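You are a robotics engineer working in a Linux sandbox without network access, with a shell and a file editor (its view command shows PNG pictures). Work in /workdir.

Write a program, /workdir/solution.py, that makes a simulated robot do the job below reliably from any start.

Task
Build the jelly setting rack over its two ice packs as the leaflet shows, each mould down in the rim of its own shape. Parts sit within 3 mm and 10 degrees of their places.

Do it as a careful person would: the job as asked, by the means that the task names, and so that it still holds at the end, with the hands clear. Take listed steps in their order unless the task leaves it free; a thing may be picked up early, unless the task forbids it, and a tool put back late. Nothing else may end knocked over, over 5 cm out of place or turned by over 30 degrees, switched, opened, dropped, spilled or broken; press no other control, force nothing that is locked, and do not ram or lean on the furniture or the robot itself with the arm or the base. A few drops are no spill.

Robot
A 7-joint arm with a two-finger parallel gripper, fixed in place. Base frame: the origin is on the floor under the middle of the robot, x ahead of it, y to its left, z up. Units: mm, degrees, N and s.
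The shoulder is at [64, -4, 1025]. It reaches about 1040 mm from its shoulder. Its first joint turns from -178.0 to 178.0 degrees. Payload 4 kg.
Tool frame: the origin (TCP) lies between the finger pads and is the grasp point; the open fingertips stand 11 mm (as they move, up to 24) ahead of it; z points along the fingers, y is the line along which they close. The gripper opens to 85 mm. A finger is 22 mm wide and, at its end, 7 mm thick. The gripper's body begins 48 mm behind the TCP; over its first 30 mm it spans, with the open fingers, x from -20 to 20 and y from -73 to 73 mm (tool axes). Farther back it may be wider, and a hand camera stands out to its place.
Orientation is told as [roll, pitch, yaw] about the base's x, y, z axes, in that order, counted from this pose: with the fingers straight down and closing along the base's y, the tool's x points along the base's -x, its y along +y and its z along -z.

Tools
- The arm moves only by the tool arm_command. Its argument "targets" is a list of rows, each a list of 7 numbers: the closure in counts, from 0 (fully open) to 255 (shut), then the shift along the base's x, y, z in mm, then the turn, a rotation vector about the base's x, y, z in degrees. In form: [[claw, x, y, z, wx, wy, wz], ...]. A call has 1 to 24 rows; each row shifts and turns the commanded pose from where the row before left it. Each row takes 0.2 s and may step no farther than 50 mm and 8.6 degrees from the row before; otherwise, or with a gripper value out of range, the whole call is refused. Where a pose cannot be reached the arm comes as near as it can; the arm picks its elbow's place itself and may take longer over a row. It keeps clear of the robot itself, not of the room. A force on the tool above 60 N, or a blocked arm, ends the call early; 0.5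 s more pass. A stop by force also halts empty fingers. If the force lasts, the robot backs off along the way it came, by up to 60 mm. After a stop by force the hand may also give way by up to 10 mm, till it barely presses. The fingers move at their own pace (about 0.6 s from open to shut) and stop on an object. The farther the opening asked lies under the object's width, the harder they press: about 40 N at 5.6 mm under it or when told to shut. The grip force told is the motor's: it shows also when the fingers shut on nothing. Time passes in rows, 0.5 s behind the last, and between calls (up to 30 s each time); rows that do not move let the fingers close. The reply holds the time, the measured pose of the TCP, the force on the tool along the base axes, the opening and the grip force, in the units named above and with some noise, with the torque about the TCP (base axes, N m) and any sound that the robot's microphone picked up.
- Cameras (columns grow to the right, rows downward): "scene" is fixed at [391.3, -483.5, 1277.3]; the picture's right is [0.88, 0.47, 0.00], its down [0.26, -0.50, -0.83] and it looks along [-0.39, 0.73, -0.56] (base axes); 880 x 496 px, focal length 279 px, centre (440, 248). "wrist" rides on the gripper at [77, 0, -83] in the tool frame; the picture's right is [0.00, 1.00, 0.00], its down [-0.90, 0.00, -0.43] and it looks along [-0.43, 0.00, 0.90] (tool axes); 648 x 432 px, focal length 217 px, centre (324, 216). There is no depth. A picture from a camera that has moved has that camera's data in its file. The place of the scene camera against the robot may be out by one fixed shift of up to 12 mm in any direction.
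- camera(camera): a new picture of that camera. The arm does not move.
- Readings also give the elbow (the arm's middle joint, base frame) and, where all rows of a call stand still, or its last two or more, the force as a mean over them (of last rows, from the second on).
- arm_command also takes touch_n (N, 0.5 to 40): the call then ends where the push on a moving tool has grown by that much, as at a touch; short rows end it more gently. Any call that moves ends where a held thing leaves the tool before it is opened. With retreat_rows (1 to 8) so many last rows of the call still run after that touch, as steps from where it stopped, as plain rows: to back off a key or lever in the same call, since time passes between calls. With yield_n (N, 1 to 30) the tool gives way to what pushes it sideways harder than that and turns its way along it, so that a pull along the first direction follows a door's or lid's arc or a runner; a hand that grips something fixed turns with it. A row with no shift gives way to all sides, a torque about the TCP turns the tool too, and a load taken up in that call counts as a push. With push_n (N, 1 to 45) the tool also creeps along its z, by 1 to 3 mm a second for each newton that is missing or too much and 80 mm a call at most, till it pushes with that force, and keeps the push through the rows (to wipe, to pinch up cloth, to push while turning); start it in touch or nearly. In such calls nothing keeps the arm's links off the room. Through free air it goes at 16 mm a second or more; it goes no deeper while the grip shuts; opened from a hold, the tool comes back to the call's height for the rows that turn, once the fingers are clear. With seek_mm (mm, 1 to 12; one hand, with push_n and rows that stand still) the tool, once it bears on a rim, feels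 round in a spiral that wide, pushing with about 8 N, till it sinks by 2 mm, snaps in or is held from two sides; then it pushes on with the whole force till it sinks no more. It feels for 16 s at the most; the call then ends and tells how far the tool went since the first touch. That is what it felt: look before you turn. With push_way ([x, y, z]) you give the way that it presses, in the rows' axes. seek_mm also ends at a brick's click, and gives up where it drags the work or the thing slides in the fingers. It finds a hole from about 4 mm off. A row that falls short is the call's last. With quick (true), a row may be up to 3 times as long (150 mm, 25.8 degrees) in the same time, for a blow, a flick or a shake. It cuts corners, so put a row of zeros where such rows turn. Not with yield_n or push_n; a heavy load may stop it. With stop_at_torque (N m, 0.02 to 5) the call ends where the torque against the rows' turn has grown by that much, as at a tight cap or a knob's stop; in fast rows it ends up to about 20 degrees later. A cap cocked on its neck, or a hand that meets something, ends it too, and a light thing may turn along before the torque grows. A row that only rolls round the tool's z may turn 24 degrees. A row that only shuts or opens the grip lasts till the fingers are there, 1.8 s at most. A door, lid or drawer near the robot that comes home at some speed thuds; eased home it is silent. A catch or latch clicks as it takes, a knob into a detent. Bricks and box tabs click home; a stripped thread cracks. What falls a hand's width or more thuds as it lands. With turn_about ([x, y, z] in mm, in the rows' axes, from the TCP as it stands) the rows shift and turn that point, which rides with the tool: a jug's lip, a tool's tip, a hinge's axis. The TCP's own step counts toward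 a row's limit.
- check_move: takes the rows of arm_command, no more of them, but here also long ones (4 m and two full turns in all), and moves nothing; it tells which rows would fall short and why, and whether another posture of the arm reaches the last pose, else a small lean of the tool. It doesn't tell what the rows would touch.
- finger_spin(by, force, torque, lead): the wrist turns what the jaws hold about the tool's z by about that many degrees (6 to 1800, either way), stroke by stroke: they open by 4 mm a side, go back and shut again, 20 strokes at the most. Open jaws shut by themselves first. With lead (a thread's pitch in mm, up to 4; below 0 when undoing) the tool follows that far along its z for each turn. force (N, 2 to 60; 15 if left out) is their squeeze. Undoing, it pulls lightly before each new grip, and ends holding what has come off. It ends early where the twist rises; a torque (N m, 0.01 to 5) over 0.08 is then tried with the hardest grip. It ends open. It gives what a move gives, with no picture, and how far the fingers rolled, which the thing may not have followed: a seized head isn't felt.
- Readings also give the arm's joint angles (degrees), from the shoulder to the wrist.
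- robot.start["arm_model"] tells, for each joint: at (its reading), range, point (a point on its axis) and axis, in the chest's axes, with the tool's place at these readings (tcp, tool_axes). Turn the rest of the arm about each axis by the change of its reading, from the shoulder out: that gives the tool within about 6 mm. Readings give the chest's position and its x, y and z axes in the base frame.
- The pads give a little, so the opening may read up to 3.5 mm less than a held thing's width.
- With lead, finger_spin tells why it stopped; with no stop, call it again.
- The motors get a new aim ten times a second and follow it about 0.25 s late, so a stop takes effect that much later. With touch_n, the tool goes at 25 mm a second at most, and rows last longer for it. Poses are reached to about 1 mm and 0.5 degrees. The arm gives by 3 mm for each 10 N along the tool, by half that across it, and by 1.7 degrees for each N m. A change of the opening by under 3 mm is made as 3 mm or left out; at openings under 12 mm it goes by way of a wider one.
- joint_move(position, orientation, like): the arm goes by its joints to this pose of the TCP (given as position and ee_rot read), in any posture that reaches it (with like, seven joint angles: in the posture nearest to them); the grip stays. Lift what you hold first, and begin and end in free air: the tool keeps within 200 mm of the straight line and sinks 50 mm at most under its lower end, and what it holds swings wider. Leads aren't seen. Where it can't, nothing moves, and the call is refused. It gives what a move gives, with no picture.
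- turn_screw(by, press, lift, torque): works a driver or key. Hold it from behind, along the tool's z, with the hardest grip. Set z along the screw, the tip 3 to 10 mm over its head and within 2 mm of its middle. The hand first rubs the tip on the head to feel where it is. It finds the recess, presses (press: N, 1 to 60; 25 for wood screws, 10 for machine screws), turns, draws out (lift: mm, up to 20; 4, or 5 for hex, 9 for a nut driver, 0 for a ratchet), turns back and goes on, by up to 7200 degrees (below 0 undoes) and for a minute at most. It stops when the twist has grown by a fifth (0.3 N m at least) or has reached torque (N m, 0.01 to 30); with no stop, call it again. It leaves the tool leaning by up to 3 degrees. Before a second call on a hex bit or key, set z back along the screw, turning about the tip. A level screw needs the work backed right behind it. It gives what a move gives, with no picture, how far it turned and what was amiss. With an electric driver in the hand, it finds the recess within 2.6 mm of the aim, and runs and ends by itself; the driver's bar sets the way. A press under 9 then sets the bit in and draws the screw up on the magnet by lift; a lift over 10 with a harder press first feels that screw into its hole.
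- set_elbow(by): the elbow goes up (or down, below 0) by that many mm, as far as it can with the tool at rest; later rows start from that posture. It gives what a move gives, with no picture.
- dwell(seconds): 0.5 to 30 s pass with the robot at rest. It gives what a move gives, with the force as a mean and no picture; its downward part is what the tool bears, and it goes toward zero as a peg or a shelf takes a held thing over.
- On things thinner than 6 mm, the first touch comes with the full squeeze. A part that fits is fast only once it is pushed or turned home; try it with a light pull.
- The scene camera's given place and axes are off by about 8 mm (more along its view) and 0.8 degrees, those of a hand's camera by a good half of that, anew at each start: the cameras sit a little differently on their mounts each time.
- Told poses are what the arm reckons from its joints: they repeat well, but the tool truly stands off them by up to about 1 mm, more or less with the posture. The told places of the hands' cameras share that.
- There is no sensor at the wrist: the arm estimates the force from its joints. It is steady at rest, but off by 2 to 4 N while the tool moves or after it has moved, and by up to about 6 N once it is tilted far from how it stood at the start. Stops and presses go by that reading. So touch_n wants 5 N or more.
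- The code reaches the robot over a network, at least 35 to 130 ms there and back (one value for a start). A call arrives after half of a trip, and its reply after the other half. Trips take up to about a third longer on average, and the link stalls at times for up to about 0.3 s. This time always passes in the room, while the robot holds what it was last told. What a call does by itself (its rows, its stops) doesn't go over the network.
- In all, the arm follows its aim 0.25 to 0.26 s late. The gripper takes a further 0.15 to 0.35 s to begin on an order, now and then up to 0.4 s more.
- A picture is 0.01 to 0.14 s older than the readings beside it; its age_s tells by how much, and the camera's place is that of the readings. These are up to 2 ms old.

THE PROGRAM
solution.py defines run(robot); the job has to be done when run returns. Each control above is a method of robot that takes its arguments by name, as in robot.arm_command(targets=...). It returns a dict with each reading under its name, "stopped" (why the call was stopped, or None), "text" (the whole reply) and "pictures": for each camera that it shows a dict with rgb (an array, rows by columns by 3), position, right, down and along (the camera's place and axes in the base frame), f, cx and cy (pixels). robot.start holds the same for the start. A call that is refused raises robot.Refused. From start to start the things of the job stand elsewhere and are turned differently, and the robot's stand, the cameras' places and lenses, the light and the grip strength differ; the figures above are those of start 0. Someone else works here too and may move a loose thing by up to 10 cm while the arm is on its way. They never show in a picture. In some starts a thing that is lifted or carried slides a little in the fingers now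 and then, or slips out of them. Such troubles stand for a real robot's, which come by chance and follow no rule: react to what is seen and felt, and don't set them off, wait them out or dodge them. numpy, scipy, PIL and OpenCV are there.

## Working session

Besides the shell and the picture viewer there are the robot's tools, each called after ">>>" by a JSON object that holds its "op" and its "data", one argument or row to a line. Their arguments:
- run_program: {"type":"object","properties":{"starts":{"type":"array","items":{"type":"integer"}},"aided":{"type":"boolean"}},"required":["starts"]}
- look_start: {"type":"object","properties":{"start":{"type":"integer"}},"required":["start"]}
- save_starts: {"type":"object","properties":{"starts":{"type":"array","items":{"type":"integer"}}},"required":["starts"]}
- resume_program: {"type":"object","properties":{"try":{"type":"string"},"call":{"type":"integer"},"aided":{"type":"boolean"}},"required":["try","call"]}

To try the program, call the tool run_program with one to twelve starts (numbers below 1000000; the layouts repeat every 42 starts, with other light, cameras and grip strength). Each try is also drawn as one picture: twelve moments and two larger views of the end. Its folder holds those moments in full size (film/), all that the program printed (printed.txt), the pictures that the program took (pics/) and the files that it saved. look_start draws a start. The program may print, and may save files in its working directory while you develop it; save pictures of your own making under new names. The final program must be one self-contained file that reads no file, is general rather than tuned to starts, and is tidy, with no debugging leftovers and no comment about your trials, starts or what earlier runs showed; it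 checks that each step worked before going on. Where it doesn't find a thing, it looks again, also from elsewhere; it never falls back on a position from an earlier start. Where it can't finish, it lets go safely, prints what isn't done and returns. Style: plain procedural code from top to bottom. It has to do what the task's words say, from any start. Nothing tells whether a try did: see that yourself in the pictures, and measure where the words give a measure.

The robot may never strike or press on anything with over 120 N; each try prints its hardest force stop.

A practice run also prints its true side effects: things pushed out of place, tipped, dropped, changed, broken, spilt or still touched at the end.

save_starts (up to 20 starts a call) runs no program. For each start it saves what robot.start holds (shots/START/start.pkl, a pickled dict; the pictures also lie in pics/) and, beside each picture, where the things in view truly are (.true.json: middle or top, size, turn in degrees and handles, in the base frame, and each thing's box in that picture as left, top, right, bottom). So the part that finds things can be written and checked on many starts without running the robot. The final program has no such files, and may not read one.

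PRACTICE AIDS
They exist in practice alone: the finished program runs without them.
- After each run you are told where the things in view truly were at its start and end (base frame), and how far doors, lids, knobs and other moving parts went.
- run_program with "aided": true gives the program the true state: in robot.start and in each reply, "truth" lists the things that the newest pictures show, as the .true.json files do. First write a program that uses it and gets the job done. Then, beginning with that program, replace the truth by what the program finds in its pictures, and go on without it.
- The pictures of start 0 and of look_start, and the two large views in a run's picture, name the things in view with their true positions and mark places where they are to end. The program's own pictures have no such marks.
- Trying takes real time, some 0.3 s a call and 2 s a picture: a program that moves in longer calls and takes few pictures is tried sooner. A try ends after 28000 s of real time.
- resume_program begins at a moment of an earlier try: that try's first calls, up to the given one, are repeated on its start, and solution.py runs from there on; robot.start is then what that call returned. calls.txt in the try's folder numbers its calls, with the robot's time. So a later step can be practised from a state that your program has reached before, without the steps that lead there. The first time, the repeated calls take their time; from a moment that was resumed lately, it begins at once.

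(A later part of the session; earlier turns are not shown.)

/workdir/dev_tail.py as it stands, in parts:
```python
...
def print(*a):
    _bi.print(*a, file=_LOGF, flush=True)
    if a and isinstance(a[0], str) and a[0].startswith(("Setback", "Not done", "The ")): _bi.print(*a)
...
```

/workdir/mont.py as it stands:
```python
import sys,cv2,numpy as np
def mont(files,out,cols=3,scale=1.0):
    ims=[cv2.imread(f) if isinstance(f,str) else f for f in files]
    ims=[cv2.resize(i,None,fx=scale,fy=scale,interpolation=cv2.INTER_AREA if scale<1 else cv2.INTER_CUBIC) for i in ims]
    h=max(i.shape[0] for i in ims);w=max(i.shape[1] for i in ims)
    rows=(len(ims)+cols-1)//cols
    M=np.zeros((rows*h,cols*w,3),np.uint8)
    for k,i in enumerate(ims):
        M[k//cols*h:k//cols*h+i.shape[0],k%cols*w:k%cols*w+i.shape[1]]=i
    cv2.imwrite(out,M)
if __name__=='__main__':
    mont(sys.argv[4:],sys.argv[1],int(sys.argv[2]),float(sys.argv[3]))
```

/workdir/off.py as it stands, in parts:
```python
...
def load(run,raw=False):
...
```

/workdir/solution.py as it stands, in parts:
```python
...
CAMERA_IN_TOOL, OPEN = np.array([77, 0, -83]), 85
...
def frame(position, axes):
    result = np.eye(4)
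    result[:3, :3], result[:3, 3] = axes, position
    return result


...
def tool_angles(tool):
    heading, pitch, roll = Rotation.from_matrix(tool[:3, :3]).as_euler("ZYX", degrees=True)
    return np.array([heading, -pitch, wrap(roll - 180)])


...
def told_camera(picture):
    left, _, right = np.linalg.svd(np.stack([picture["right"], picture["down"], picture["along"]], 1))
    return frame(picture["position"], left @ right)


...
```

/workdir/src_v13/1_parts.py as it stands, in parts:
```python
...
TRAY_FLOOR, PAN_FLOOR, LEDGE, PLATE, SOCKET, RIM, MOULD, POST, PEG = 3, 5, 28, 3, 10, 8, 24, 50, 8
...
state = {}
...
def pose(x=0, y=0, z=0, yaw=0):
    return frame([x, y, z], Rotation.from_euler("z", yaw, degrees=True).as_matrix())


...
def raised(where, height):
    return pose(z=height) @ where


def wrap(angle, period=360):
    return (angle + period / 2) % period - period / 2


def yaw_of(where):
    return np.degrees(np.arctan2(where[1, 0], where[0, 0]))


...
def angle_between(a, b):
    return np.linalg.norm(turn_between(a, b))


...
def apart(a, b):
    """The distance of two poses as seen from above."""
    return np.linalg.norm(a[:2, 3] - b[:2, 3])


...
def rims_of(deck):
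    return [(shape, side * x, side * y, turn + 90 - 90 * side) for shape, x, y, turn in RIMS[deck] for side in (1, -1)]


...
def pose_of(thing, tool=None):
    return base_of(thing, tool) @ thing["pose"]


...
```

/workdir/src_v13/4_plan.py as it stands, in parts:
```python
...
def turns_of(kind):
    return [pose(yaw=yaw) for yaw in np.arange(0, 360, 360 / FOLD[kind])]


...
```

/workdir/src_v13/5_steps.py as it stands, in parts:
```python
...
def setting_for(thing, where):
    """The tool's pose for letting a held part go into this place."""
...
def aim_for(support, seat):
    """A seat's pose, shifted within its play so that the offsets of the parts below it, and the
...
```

```bash
cd /workdir && cat > t45.py <<'EOF'
import sys,glob,json,numpy as np
d,a,b=sys.argv[1],int(sys.argv[2]),int(sys.argv[3])
calls=[l.split() for l in open(d+'/calls.txt')]
cams=[c for c in calls if c[3]=='camera']
fs=sorted(glob.glob(d+'/pics/*_wrist.png'),key=lambda f:int(f.split('/')[-1].split('_')[0]))
for f in fs:
    n=int(f.split('/')[-1].split('_')[0])
    if a<=n<=b:
        j=json.load(open(f[:-4]+'.json'))
        p,r,dn,al=(np.array(j[k]) for k in('position','right','down','along'))
        x=-.9*dn-.43*al; z=-.43*dn+.9*al
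        tcp=p-77*x+83*z
        print(n,np.round(tcp).astype(int),end=' | ')
print()
EOF
python3 t45.py runs/048_start1044 60 190; echo; python3 t45.py runs/048_start1046 110 240; echo; python3 t45.py runs/047_start1037 110 220; echo; python3 t45.py runs/047_start1038 350 480
```

```text
61 [366 307 810] | 72 [552 191 803] | 79 [551 192 822] | 83 [527 115 820] | 88 [426 546 820] | 98 [464 359 846] | 102 [565 233 835] | 110 [564 232 854] | 113 [488 257 853] | 117 [544 -37 817] | 125 [466  55 847] | 128 [ 455 -114  848] | 132 [439  69 852] | 135 [ 431 -101  851] | 138 [518 -22 817] | 146 [600 217 821] | 154 [600 219 852] | 157 [601 139 852] | 161 [ 394 -182  815] | 171 [529 246 821] | 178 [529 244 851] | 182 [530 164 852] | 185 [ 467 -183  817] | 

110 [590 150 815] | 120 [671 361 821] | 127 [671 362 852] | 130 [687 283 854] | 134 [439   1 816] | 144 [595 375 821] | 149 [596 374 853] | 152 [613 296 854] | 156 [588   0 817] | 166 [604 431 822] | 168 [604 431 822] | 170 [604 431 822] | 172 [605 432 822] | 175 [604 431 823] | 185 [506  86 847] | 188 [506 -85 847] | 192 [505  85 851] | 195 [506 -85 850] | 198 [588   0 818] | 206 [604 431 823] | 214 [604 431 855] | 217 [530 401 856] | 220 [513   2 818] | 230 [665 307 822] | 236 [665 309 854] | 239 [590 277 854] | 

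111 [530 284 854] | 115 [601  91 815] | 124 [643 314 821] | 132 [644 314 853] | 135 [601 382 853] | 138 [452 -60 816] | 148 [570 299 820] | 155 [570 298 852] | 158 [526 366 851] | 162 [528 -58 818] | 170 [457  34 847] | 174 [ 434 -134  848] | 177 [386  24 850] | 181 [ 353 -143  851] | 184 [450 -74 819] | 192 [657 259 822] | 199 [657 260 854] | 202 [600 204 854] | 206 [602 -58 818] | 215 [556 353 823] | 

352 [612 591 822] | 359 [504 366 905] | 363 [619 251 898] | 368 [618 252 917] | 371 [540 268 917] | 374 [662  34 817] | 384 [655 256 880] | 391 [656 256 911] | 394 [681 180 911] | 397 [436 -42 817] | 408 [378  61 847] | 411 [ 360 -123  847] | 414 [394  34 852] | 417 [ 367 -135  852] | 421 [460 -67 819] | 428 [585 261 883] | 435 [584 261 914] | 438 [610 185 914] | 441 [ 659 -119  817] | 450 [592 323 882] | 457 [593 323 913] | 460 [576 245 913] | 463 [511 -42 818] | 471 [642 194 883] | 476 [643 194 915] | 479 [627 116 915] | 
```

```bash
cd /workdir && cat > t46.py <<'EOF'
from PIL import Image, ImageDraw
import glob
rows=[('048_start1044',[117,125,128,138]),('048_start1046',[156,166,170,175]),('047_start1037',[162,170,174,184]),('047_start1038',[397,408,411,421])]
M=Image.new('RGB',(4*486,4*324))
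for i,(d,ns) in enumerate(rows):
    for k,n in enumerate(ns):
        im=Image.open(f'runs/{d}/pics/{n:03d}_wrist.png').convert('RGB').resize((486,324))
        M.paste(im,(486*k,324*i)); ImageDraw.Draw(M).text((486*k+4,324*i+4),f'{d} {n}',fill='yellow')
M.save('view/setbacks.png')
EOF
python3 t46.py
```

```text
(no output)
```

View /workdir/view/setbacks.png

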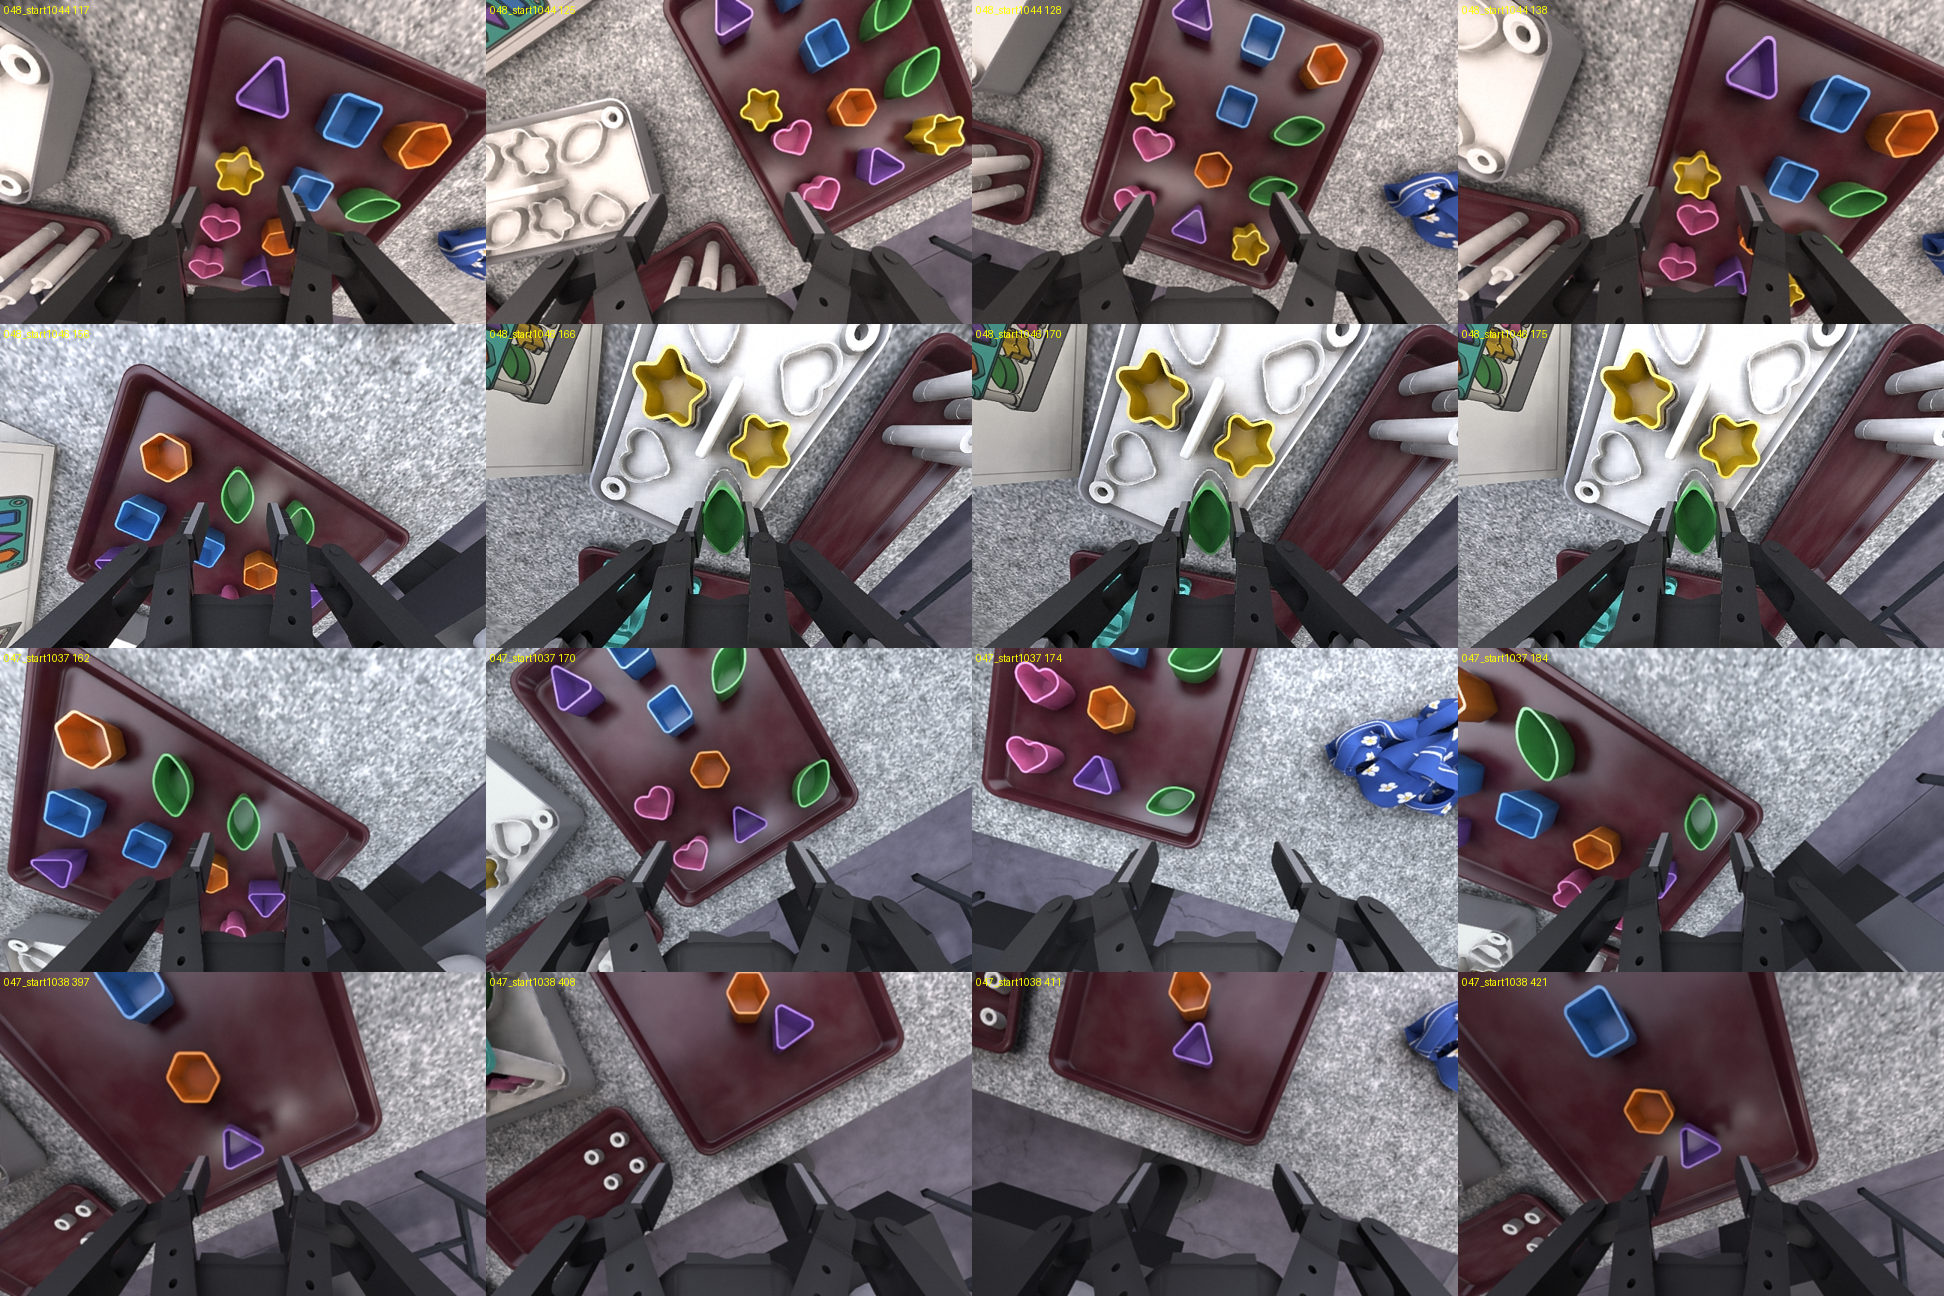

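```bash
cd /workdir && grep -n "^def " solution.py | tr '\n' ' ' | cut -c1-4000; echo; for f in near releases best_setting refit_held keep_track travel settle tool_pose tool_angles; do python3 - "$f" <<'EOF'
import ast,sys
src=open('/workdir/solution.py').read(); t=ast.parse(src)
for n in t.body:
    if isinstance(n,ast.FunctionDef) and n.name==sys.argv[1]: print(ast.get_source_segment(src,n)); print()
EOF
done; sed -n 160,184p runs/048_start1046/calls.txt; cat off.py | head -40
```

```text
90:def pose(x=0, y=0, z=0, yaw=0): 94:def frame(position, axes): 100:def tool_pose(position, heading, lean, roll=0): 105:def tool_angles(tool): 110:def apply(where, points): 114:def raised(where, height): 118:def wrap(angle, period=360): 122:def yaw_of(where): 126:def tilt_of(where): 130:def turn_between(a, b): 135:def angle_between(a, b): 139:def distance(a, b): 143:def apart(a, b): 148:def unit(vectors): 152:def circle(radius, count=24, at=(0, 0)): 159:def rectangle(half_x, half_y, corner, spacing=4, at=(0, 0)): 172:def lip(shape, offset, count=60, at=(0, 0), turn=0): 183:def rims_of(deck): 187:def at_height(points, height): 193:def edge(outline, height, tone=None, facing=(-2, 2), line=False, tint=(0, 0, 0)): 204:def tint_of(kind): 209:def edges_of(kind): 236:def solids_of(kind): 254:def skin_of(kind): 260:def bulk_of(kind): 276:def grip_depth(kind): 281:def fingertip(opening): 286:def hand_boxes(opening): 300:def base_of(thing, tool=None): 307:def pose_of(thing, tool=None): 311:def set_pose(thing, where): 315:def hand_over(thing, carrier): 321:def things_of(kind): 325:def held(): 331:def told_camera(picture): 336:def look(): 346:def project(view, points): 351:def rays(view, pixels): 356:def on_plane(view, pixels, height): 361:def sample(image, pixels): 365:def behind_boxes(view, points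, where, boxes): 375:def in_sight(view, points, owner): 386:def trust_of(view): 398:def from_above(view, low, high, cell, height): 409:def colour_mask(kind, rgb): 419:def texture_matches(views, reach): 446:def peak_offset(before, peak, after): 450:def small_move(values): 454:def calibrate(views): 490:def on_a_deck(where): 495:def flanks(view, thing, where): 505:def visible_edges(view, thing, where): 529:def edge_strength(view, edges, where, offsets): 555:def agreement(view, edges, where): 562:def fit(thing, views, start, spread): 593:def has_colour(thing, views, where): 606:def candidates(kind, views, low, high, height, yaws=None): 641:def taken(thing, where): 652:def find(thing, views, low, high, height): 662:def find_fallen(thing, views, low, high): 677:def best_of(fits): 681:def refit(thing, views, spread=STANDING): 692:def best_from(thing, views, starts): 700:def refit_tipped(thing, views, start): 711:def find_by_colour(thing, views): 740:def refit_held(thing, view): 762:def note(reply): 768:def follow(poses, step=40, **options): 788:def move(poses, step=40, **options): 793:def grip_lost(): 797:def aim_fingers(opening): 801:def set_fingers(opening): 806:def wrist_of(tool): 811:def bearing(tool): 815:def twist_of(tool): 820:def within_reach(tool): 826:def way_to(goal): 837:def camera_over(spot, heading, lean): 844:def height_map(): 856:def map_cells(points): 860:def rises_needed(poses): 877:def fly_over(goal): 886:def unwind(tool): 896:def travel(goal): 914:def near(goal, tolerance): 919:def settle(goal): 927:def lower(goal): 933:def lift(height): 937:def look_from(tool): 946:def grip_on(kind, direction, side, lean): 957:def obstacles(place, apart_from): 964:def room_for(tool, opening, points): 971:def strain(tool, opening, points): 985:def turns_of(kind): 989:def releases(kind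, seat, planning=False): 1001:def best_setting(kind, grip, width, seat, points): 1011:def off_course(tool): 1015:def grips_on(kind, seat, points): 1026:def best_plan(things, seat): 1043:def shunned(thing, tool, slack): 1050:def pictures_from(tools): 1056:def look_around(shift=0): 1061:def floor_of(kind): 1065:def take_stock(views): 1074:def survey(): 1088:def views_of(where): 1095:def nearby(thing, views): 1104:def locate(thing, views): 1111:def slide_to(thing, where): 1122:def keep_track(thing, view): 1136:def search(thing): 1156:def note_neighbours(thing, view): 1168:def approach(kind, support, seat): 1187:def take(plan): 1207:def setting_for(thing, where): 1219:def aim_for(support, seat): 1229:def line_up(thing, support, seat): 1252:def put(thing, support, seat): 1271:def let_go(): 1277:def set_down(tool): 1284:def seated(thing, support, seat, views, bar=FAINT): 13

def near(goal, tolerance):
    """Whether the tool stands straight above or below this pose."""
    return apart(state["tool"], goal) < tolerance and angle_between(state["tool"], goal) < tolerance

def releases(kind, seat, planning=False):
    """The poses in which a part may be let go, as (drawback, pose), the best first: in its seat or, to give
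    the fingers room and the arm reach, a little higher or leaning toward the robot. Planning leaves some
    of this in reserve for a part that slides in the jaws."""
    most = 10 if kind in LIPS or kind in RIMS else 3
    falls, leans = (range(0, 5, 2), range(0, most - 1, 2)) if planning else (range(11), range(most + 1))
    for drawback, fall, lean in sorted((1.5 * fall + 0.8 * lean, fall, lean) for fall, lean in product(falls, leans)):
        axes = Rotation.from_rotvec(-lean * pose(yaw=bearing(seat))[:3, 1], degrees=True).as_matrix() @ seat[:3, :3]
        dip = (SOLIDS[kind][0][0] @ (seat[2, :2] - axes[2, :2])).max()
        yield drawback, raised(frame(seat[:3, 3], axes), fall + dip)

def best_setting(kind, grip, width, seat, points):
    """The strain and the tool's pose for setting a part, held with this grip, into its seat. The fingers
    need room both as they hold it and as they let go."""
    tools = [seat @ turn @ grip for turn in turns_of(kind)]
    costs = [strain(tool, width + 5, points) + off_course(tool) for tool in tools]
    costs = [cost if cost < np.inf and room_for(tool, width, points) > TIGHT else np.inf
             for cost, tool in zip(costs, tools)]
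    return min(costs), tools[np.argmin(costs)]

def refit_held(thing, view):
    """Measures how a part sits in the jaws. The farther it seems to have slid, the clearer that has to show."""
    start, tool = pose_of(thing), state["tool"]
    middle = [0, 0, HOLD[thing["kind"]][0]]

    def merit(entry):
        shift = apply(entry[0], middle) - apply(start, middle)
        return entry[1] - 0.012 * np.linalg.norm(shift) - 0.03 * angle_between(start, entry[0])

    fits = [fit(thing, [view], start, FIRM)]
    for x, z in product(np.arange(-7.5, 8, 2.5), np.arange(-9, min(grip_depth(thing["kind"]), 22), 3)):
        fits.append(fit(thing, [view], pose(*tool[:3, :3] @ [x, 0, z]) @ start, SLID))
    for _ in range(2):
        fits += [fit(thing, [view], where, SLID) for where, _ in sorted(fits, key=merit)[-3:]]
    where, quality = max(fits, key=merit)
    if quality < FAINT:
        raise Setback(f"the {thing['kind']} does not show between the fingers as it should")
    set_pose(thing, where)

def keep_track(thing, view):
    """Follows a part, looking for it if it is not where it was, and tells how far it has moved."""
    old = pose_of(thing)
    where, quality = locate(thing, [view])
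    if quality < CONVINCING:
        where, quality = locate(thing, [view, *views_of(old)])
    if quality > (FAINT if apart(old, where) < 3 else CONVINCING):
        return slide_to(thing, where)
    if thing["on"] is not None:
        raise Setback(f"the {thing['kind']} is not where it was set")
    search(thing)
    return np.inf

def travel(goal):
    """Goes to a pose from above; with a load, feeling the way down."""
    if not near(goal, 8):
        fly_over(goal)
        if state["joints"][5] < -25 and abs(state["joints"][4]) > 70:  # the wrist has turned over
            high = frame([*unit(goal[:2, 3]) * 540, state["counter"] + 300], goal[:3, :3])
            fly_over(high)
            unwind(high)
            fly_over(goal)
    if held():
        move([goal], 5, touch_n=12)
    else:
        move([goal])
    miss = distance(state["tool"], goal)
    if miss > 6:
        raise Setback("the arm fell short of its goal")

def settle(goal):
    """Corrects the tool's pose until it is as near to the goal as the arm can tell."""
    for _ in range(3):
        if distance(state["tool"], goal) < 0.6 and angle_between(state["tool"], goal) < 0.4:
            return
        move([goal], 10)

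def tool_pose(position, heading, lean, roll=0):
    """The camera's side faces `heading`; with a positive lean the fingers point that way too."""
    return frame(position, Rotation.from_euler("ZYX", [heading, -lean, 180 + roll], degrees=True).as_matrix())

def tool_angles(tool):
    heading, pitch, roll = Rotation.from_matrix(tool[:3, :3]).as_euler("ZYX", degrees=True)
    return np.array([heading, -pitch, wrap(roll - 180)])

160 274.2 s arm_command
161 274.3 s camera
162 282.0 s arm_command
163 282.8 s arm_command
164 282.9 s camera
165 286.3 s arm_command
166 287.1 s arm_command
167 287.2 s camera
168 292.5 s arm_command
169 293.3 s arm_command
170 293.4 s camera
171 294.9 s arm_command
172 297.1 s arm_command
173 298.3 s arm_command
174 299.9 s arm_command
175 303.9 s arm_command
176 306.1 s arm_command
177 306.2 s camera
178 307.9 s arm_command
179 308.6 s arm_command
180 309.4 s arm_command
181 311.2 s arm_command
182 312.4 s arm_command
183 314.2 s arm_command
184 314.3 s camera
import pickle,sys,glob,time,json
import numpy as np
np.set_printoptions(suppress=True,linewidth=200,precision=2)
exec(''.join(open(f).read() for f in sorted(glob.glob('/workdir/src/[0-9]_*.py'))))
from mont import mont
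def oldview(r):
    p=r['pictures']['wrist']
    l,_,rr=np.linalg.svd(np.stack([p['right'],p['down'],p['along']],1)); told=frame(p['position'],l@rr)
    s,c=np.sin(np.radians(25.53)),np.cos(np.radians(25.53))
    nom=frame(CAMERA_IN_TOOL,np.array([[0,1,0],[-c,0,-s],[-s,0,c]]).T)
    return dict(rgb=p['rgb'].astype(np.float32)/255*state['balance'],told=told,camera=told@state['mount'],f=p['f'],centre=np.array([p['cx'],p['cy']])-.5,tool=told@np.linalg.inv(nom),opening=r['state']['gripper_width'] if 'state' in r else 85)
def load(run,raw=False):
    d=glob.glob('/workdir/runs/'+run)[0]
    m=pickle.load(open(d+'/meta.pkl','rb'))
    files=[f for f in sorted(glob.glob(d+'/pics/*_wrist.png'),key=lambda f:int(f.split('/')[-1].split('_')[0])) if not f.endswith('/000_wrist.png')]
    assert len(files)==len(m['views']),(len(files),len(m['views']))
    state.clear()
    if raw: state.update(balance=np.ones(3,np.float32),mount=np.eye(4),counter=740,things=[])
    else: state.update(m['state'])
    for v,f in zip(m['views'],files):
        v['file']=f; v['rgb']=cv2.imread(f)[:,:,::-1].astype(np.float32)/255*state['balance']
        if raw: v['camera']=v['told']
    return m['views']
def overlay(view,items,box=None,s=3):
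    im=np.clip(view['rgb'][:,:,::-1]*255,0,255).astype(np.uint8)
    x0,y0,x1,y1=(0,0,648,432) if box is None else box
    im=cv2.resize(im[y0:y1,x0:x1],None,fx=s,fy=s,interpolation=cv2.INTER_CUBIC)
    for th,w in items:
        e=visible_edges(view,th,w)
        for q in project(view,apply(w,e['points'])):
            cv2.circle(im,tuple(np.rint(((q-[x0,y0]+.5)*s-.5)*16).astype(int)),14,(0,0,255) if th['kind'] not in('heart','hexagon') else (0,255,0),-1,cv2.LINE_AA,4)
    return im
def sp(w): return '(%.1f %.1f %.1f y%.1f t%.1f)'%(*w[:3,3],yaw_of(w),tilt_of(w))
state.update(balance=np.ones(3,np.float32),mount=np.eye(4),counter=740,things=[],bumps=[])
def calibrated(s):
    v=load(f'006_start{s}',True); st,cams=pickle.load(open('/workdir/cal_all.pkl','rb'))[s]
    state.update(st); state['things']=[]; state['bumps']=[]
    for x,c in zip(v,cams): x['camera']=c; x['rgb']*=state['balance']
    return v
def truth(s):
```

```bash
cd /workdir && sed -n 955,1048p solution.py; sed -n 20,88p solution.py; python3 - <<'EOF'
from off import *
s,c=np.sin(np.radians(25.53)),np.cos(np.radians(25.53))
nom=frame(CAMERA_IN_TOOL,np.array([[0,1,0],[-c,0,-s],[-s,0,c]]).T)
for n in (156,166,168,170,172,175,198,206):
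    j=json.load(open(f'runs/048_start1046/pics/{n}_wrist.json'))
    t=told_camera(j)@np.linalg.inv(nom); print(n,t[:3,3],tool_angles(t))
EOF
```

```text
def obstacles(place, apart_from):
    """Points on the other parts around a pose."""
    others = [thing for thing in state["things"] if thing is not apart_from]
    points = np.vstack([apply(pose_of(thing), SKIN[thing["kind"]]) for thing in others])
    return points[(np.linalg.norm(points[:, :2] - place[:2, 3], axis=1) < 150) & (points[:, 2] > place[2, 3])]


def room_for(tool, opening, points):
    """The gap between the hand and the nearest of these points."""
    local, boxes = apply(np.linalg.inv(tool), points), hand_boxes(opening)
    gaps = np.maximum(np.maximum(boxes[:, :1] - local, local - boxes[:, 1:]), 0)
    return np.sqrt(np.square(gaps).sum(2).min(initial=400))


def strain(tool, opening, points):
    """How ill a pose of the tool suits the arm and the room around it; infinite if it can't be taken."""
    reaches = [np.linalg.norm(wrist_of(raised(tool, height))) for height in (0, HOVER)]
    outward = tool[:2, 2] @ unit(tool[:2, 3] - SHOULDER[:2])
    if max(reaches) > ARM_REACH or min(reaches) < ARM_FOLDED or abs(twist_of(tool)) > 155 or outward < -0.55:
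        return np.inf
    gap = room_for(tool, opening, points)
    lowest = tool[2, 3] + (hand_boxes(opening) * tool[2, :3]).min(1).sum(1).min()
    if gap < TIGHT or lowest < state["counter"] - 0.5:
        return np.inf
    stretch, fold = max(0, max(reaches) - ARM_REACH + 23), max(0, ARM_FOLDED + 45 - min(reaches))
    return max(0, 4 - gap) ** 2 / 2 + (stretch / 14) ** 2 + fold / 40 + (twist_of(tool) / 140) ** 4 + max(0, -outward)


def turns_of(kind):
    return [pose(yaw=yaw) for yaw in np.arange(0, 360, 360 / FOLD[kind])]


def releases(kind, seat, planning=False):
    """The poses in which a part may be let go, as (drawback, pose), the best first: in its seat or, to give
    the fingers room and the arm reach, a little higher or leaning toward the robot. Planning leaves some
    of this in reserve for a part that slides in the jaws."""
    most = 10 if kind in LIPS or kind in RIMS else 3
    falls, leans = (range(0, 5, 2), range(0, most - 1, 2)) if planning else (range(11), range(most + 1))
    for drawback, fall, lean in sorted((1.5 * fall + 0.8 * lean, fall, lean) for fall, lean in product(falls, leans)):
        axes = Rotation.from_rotvec(-lean * pose(yaw=bearing(seat))[:3, 1], degrees=True).as_matrix() @ seat[:3, :3]
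        dip = (SOLIDS[kind][0][0] @ (seat[2, :2] - axes[2, :2])).max()
        yield drawback, raised(frame(seat[:3, 3], axes), fall + dip)


def best_setting(kind, grip, width, seat, points):
    """The strain and the tool's pose for setting a part, held with this grip, into its seat. The fingers
    need room both as they hold it and as they let go."""
    tools = [seat @ turn @ grip for turn in turns_of(kind)]
    costs = [strain(tool, width + 5, points) + off_course(tool) for tool in tools]
    costs = [cost if cost < np.inf and room_for(tool, width, points) > TIGHT else np.inf
             for cost, tool in zip(costs, tools)]
    return min(costs), tools[np.argmin(costs)]


def off_course(tool):
    return angle_between(state["tool"], tool) / 300


def grips_on(kind, seat, points):
    """The grips with which a part can be set into the seat, as (cost, grip, width)."""
    lying = kind == "lying post"  # taken with the hand leaning back, it stands when the hand leans far forward
    leans = (-25, -30, -35) if lying else range(0, 51 if kind in RIMS else 41, 5)
    for (direction, drawback), side, lean in product(JAWS[kind].items(), (-1,) if lying else (1, -1), leans):
        grip, width = grip_on(kind, direction, side, lean)
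        setting = best_setting("post", np.linalg.inv(LYING) @ grip, width, seat, points) if lying \
            else best_setting(kind, grip, width, seat, points)
        yield drawback + (lean / 30) ** 2 + setting[0], grip, width


def best_plan(things, seat):
    """The best way to take one of these parts, which are alike, so that it can be set into the seat."""
    best = {"cost": np.inf}
    for thing in things:
        kind, start = thing["kind"], pose_of(thing)
        points, slacks = obstacles(start, thing), (6,) if kind == "pack" else (14, 9, 5)
        for drawback, release in releases(kind, seat, planning=True):
            for base, grip, width in grips_on(kind, release, obstacles(seat, thing)) if drawback < best["cost"] else []:
                for turn, slack in product(turns_of(kind) if base + drawback < best["cost"] else [], slacks):
                    tool = start @ turn @ grip
                    cost = drawback + base + (14 - slack) ** 2 / 30 + strain(tool, width + slack, points)
                    cost += off_course(tool) + 8 * shunned(thing, tool, slack)
                    if cost < best["cost"]:
                        best = dict(cost=cost, thing=thing, turn=turn, tool=tool, width=width, slack=slack)
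    return best if "thing" in best else None


def shunned(thing, tool, slack):
    """How often the fingers have come down on something with about this grip."""
    return sum(apart(tool, old) < 15 and abs(tool[:3, 1] @ old[:3, 1]) > 0.9 and slack == tried
               for old, tried in thing.get("shunned", []))

# ---------------------------------------------------------------- finding the parts
# The middle line of each mould's lip: its symmetry, and its radii over half of one sector.
LIPS = {
    "heart": (1, [11.9, 12.2, 13.3, 15.2, 16.9, 18.4, 19.6, 20.7, 21.5, 22.0, 22.4, 22.5, 22.3, 21.8, 21.0, 20.1,
                  19.1, 18.1, 17.1, 16.4, 15.8, 15.3, 15.1, 14.9, 15.0, 15.2, 15.7, 16.4, 17.4, 18.2, 18.5]),
    "star": (5, [23.0, 22.7, 21.9, 20.4, 18.9, 17.6, 16.6, 15.9, 15.6]),
    "leaf": (2, [27.3, 26.9, 25.4, 23.7, 22.3, 21.0, 20.0, 19.1, 18.3, 17.6, 17.0, 16.5, 16.1, 15.8, 15.5, 15.3,
                 15.2, 15.1, 15.1]),
    "square": (4, [17.9, 18.0, 18.2, 18.7, 19.4, 20.3, 21.5, 22.7, 23.1]),
    "triangle": (3, [22.9, 22.6, 21.7, 19.9, 18.4, 17.2, 16.3, 15.5, 15.0, 14.6, 14.3, 14.1, 14.1]),
    "hexagon": (6, [20.8, 20.6, 20.0, 19.4, 19.1, 18.9, 18.8]),
}
# The rims of a deck as (shape, x, y, turn); each has a twin half a turn round the deck's middle.
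RIMS = {
    "white deck": [("star", 0, 37.2, 90), ("leaf", 58, 37, 30), ("heart", -58, 38.3, 90)],
    "teal deck": [("triangle", 0, 37.1, 90), ("hexagon", 58, 37, 90), ("square", -58, 37, 0)],
}
SMALL, LARGE = [*LIPS, "post"], [*RIMS, "pan"]
SOCKETS = [(98, 55), (-98, 55), (98, -55), (-98, -55)]
POCKETS = [(42, 0), (-42, 0)]
# Heights of the kit's floors and features.
TRAY_FLOOR, PAN_FLOOR, LEDGE, PLATE, SOCKET, RIM, MOULD, POST, PEG = 3, 5, 28, 3, 10, 8, 24, 50, 8
COUNT = {"pan": 1, "white deck": 1, "teal deck": 1, "pack": 2, **{shape: 2 for shape in LIPS}, "post": 4}
KINDS = [*COUNT, "lying post"]
FOLD = {**{kind: 2 for kind in KINDS}, **{shape: fold for shape, (fold, _) in LIPS.items()}, "post": 12}
HUE = {"heart": 330, "star": 48, "leaf": 130, "square": 212, "triangle": 272, "hexagon": 24,
       "pack": 208, "teal deck": 172}
GREY = np.array([1, 1, 1]) / 3
TONE = {"pack": np.array([-0.7, 0, 0.7]), "teal deck": np.array([-0.7, 0.7, 0])}
# Over a part's underside: the height of the grip, and the least height of the fingertips.
HOLD = {"pack": (15, 6.5), "post": (40, 24), "lying post": (9, 1.5),
        **{deck: (25, 13) for deck in RIMS}, **{shape: (22, 10.5) for shape in LIPS}}
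# The directions in which the jaws may close on a part, each with its drawback.
JAWS = {"pack": {0: 0, 90: 4}, "post": {0: 0}, "lying post": {90: 0}, **{deck: {90: 0, 0: 4} for deck in RIMS},
        "square": {0: 0}, "hexagon": {30: 0}, "triangle": {0: 0}, "star": {0: 0},
        "heart": {0: 0, 90: 0.6, 135: 0.4, -135: 0.4}, "leaf": {90: 0, 78: 2.5, 102: 2.5, 0: 4}}
# A post's own frame in that of a lying post.
LYING = np.array([[0, 0, 1, -POST / 2], [0, 1, 0, 0], [-1, 0, 0, 9], [0, 0, 0, 1]])

# ---------------------------------------------------------------- the robot

SHOULDER = np.array([60, 0, 1025])
WRIST_TO_TCP, ARM_REACH, ARM_FOLDED = 309.5, 731, 285
CAMERA_IN_TOOL, OPEN = np.array([77, 0, -83]), 85
# The height of a standard counter, which the survey refines, and the part of it that is searched.
COUNTER_GUESS, WORKPLACE = 740, ([320, -330], [850, 800])
# The places of the camera over the counter for a survey: x, y, heading, lean.
SURVEY = [(480, -150, -70, 8), (640, -110, 0, 25), (470, 80, 75, 12), (630, 170, -35, 20),
          (470, 320, 115, 5), (620, 400, 15, 28), (470, 590, -20, 10), (640, 620, 60, 25)]
# How well the edges of a fitted part show in the pictures, from 0 to 1.
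SURE, PLAIN, CONVINCING, FAINT = 0.8, 0.6, 0.45, 0.3
# How far a part may be off, along and about three axes, as it stands or as it hangs in the jaws.
STANDING, LOOSE = np.array([5, 5, 0.3, 0.1, 0.1, 8]), np.array([5, 5, 4, 10, 10, 8])
FIRM, SLID = np.array([0.7, 1, 0.3, 0.3, 0.5, 1]), np.array([2, 1, 2, 1, 2, 2])
HOVER, HEADROOM, PLAY, DRIFT, TIGHT, ATTEMPTS = 40, 16, 0.6, 0.3, 0.7, 8
# Offsets, along and across the jaws, for further tries to set a part that does not go down.
NUDGES = [(0, 0), (0, 0), (2.5, 0), (-2.5, 0), (0, 2), (0, -2)]

state = {}


class Setback(Exception):
    """A step did not go as it should and may be tried again; the text tells how."""


class Failure(Exception):
    """The job can't be finished; the text tells why."""


# ---------------------------------------------------------------- poses and outlines
156 [588.05   0.22 816.85] [-59.46   5.29  -0.31]
166 [603.81 431.51 821.68] [-66.63   5.36  -0.26]
168 [604.17 431.47 821.47] [-68.58   5.78   0.08]
170 [604.39 431.46 822.02] [-68.59   5.73   0.1 ]
172 [604.65 432.05 822.22] [-68.61   5.41   0.48]
175 [603.68 430.69 822.47] [-68.58   5.03   0.1 ]
198 [587.81   0.55 817.94] [-57.98   5.22   0.05]
206 [603.89 431.16 822.42] [-66.68   4.34   0.37]
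```

```bash
cd /workdir; grep -h -i "setback\|slipped\|not done\|left its" runs/0[34]*_start*/printed.txt | sed 's/^[0-9. ]*//' | sort | uniq -c | sort -rn | head -30; cat build.sh; ls src
```

```text
      8 Setback: the arm fell short of its goal.
      8 Setback: no grip suits the triangle.
      8 Setback: no grip suits the teal deck.
      6 The pack has slipped out of the fingers.
      6 Setback: the pack has slipped.
      3 The teal deck has slipped out of the fingers.
      3 Setback: the teal deck has slipped.
      3 Setback: the fingers came down on something at the star.
      2 Setback: the jaws missed the triangle.
      2 Setback: the jaws missed the square.
      1 The white deck has slipped out of the fingers.
      1 Setback: the white deck has slipped.
      1 Setback: the leaf can't be lined up with its place.
      1 Setback: the jaws missed the leaf.
      1 Setback: the heart does not sit in its place.
      1 Setback: the heart does not go down into its place.
      1 Setback: the hand was stopped on its way.
      1 Not done: the triangle could not be put in its place. Still to be set: square, triangle, hexagon.
      1 Not done: the teal deck could not be put in its place. Still to be set: teal deck, square, triangle, hexagon.
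      1 Not done: the star could not be put in its place. Still to be set: teal deck, heart, star, leaf, square, triangle, hexagon, post.
#!/bin/bash
# build.sh [dev|final] [extra files]
cd /workdir
if [ "$1" = final ]; then cat src/[0-9]_*.py | grep -v '#DBG$' > solution.py; else shift; cat src/[0-9]_*.py "$@" dev_tail.py > solution.py; fi
python3 -c "import ast;ast.parse(open('solution.py').read())" && wc -l solution.py
1_parts.py
2_vision.py
3_motion.py
4_plan.py
5_steps.py
```

```bash
cd /workdir && cat > t47.py <<'EOF'
from off import *
s,c=np.sin(np.radians(25.53)),np.cos(np.radians(25.53))
nom=frame(CAMERA_IN_TOOL,np.array([[0,1,0],[-c,0,-s],[-s,0,c]]).T)
tool=told_camera(json.load(open('runs/048_start1046/pics/170_wrist.json')))@np.linalg.inv(nom)
rng=np.random.default_rng(0); flips=[]; N=300
for k in range(N):
    pan={'kind':'pan','on':None,'pose':pose(636+rng.normal()*.5,368+rng.normal()*.5,740,-96.7+rng.normal()*.3)}
    deck={'kind':'white deck','on':pan,'seat':pose(z=LEDGE),'pose':pose(rng.normal()*.6,rng.normal()*.6,LEDGE,rng.normal()*.3)}
    stars=[{'kind':'star','on':deck,'seat':pose(x,y,PLATE,t),'pose':pose(x+rng.normal()*.5,y+rng.normal()*.5,PLATE,t)} for n,x,y,t in rims_of('white deck') if n=='star']
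    state.update(things=[pan,deck,*stars],tool=tool,width=30+rng.normal()*.7,counter=740)
    seat=min((pose(x,y,PLATE,t) for n,x,y,t in rims_of('white deck') if n=='leaf'),key=lambda q:apart(pose_of(deck)@q,tool))
    best=min((pose_of(deck)@seat@t for t in turns_of('leaf')),key=lambda w:abs(wrap(yaw_of(w)-tool_angles(tool)[0])))
    leaf={'kind':'leaf','on':'hand','pose':np.linalg.inv(tool)@raised(best,17)@pose(*rng.normal(size=3)*.5)}
    state['things'].append(leaf)
    try:
        a,b=setting_for(leaf,pose_of(deck)@seat),setting_for(leaf,aim_for(deck,seat))
    except Setback: flips.append('none'); continue
    if apart(a,b)>5 or angle_between(a,b)>5: flips.append((round(apart(a,b),1),round(angle_between(a,b))))
print(len(flips),'of',N,flips[:20])
EOF
python3 t47.py
```

```text
66 of 300 [(np.float64(4.3), 180), (np.float64(4.8), 180), (np.float64(3.0), 180), (np.float64(5.0), 180), (np.float64(4.8), 180), (np.float64(1.3), 180), (np.float64(4.0), 180), (np.float64(8.5), 180), (np.float64(4.4), 180), (np.float64(3.7), 180), (np.float64(3.8), 180), (np.float64(2.7), 180), (np.float64(4.6), 180), (np.float64(3.6), 180), (np.float64(2.9), 180), (np.float64(3.6), 180), (np.float64(5.7), 180), (np.float64(3.0), 180), (np.float64(5.2), 180), (np.float64(5.2), 180)]
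```

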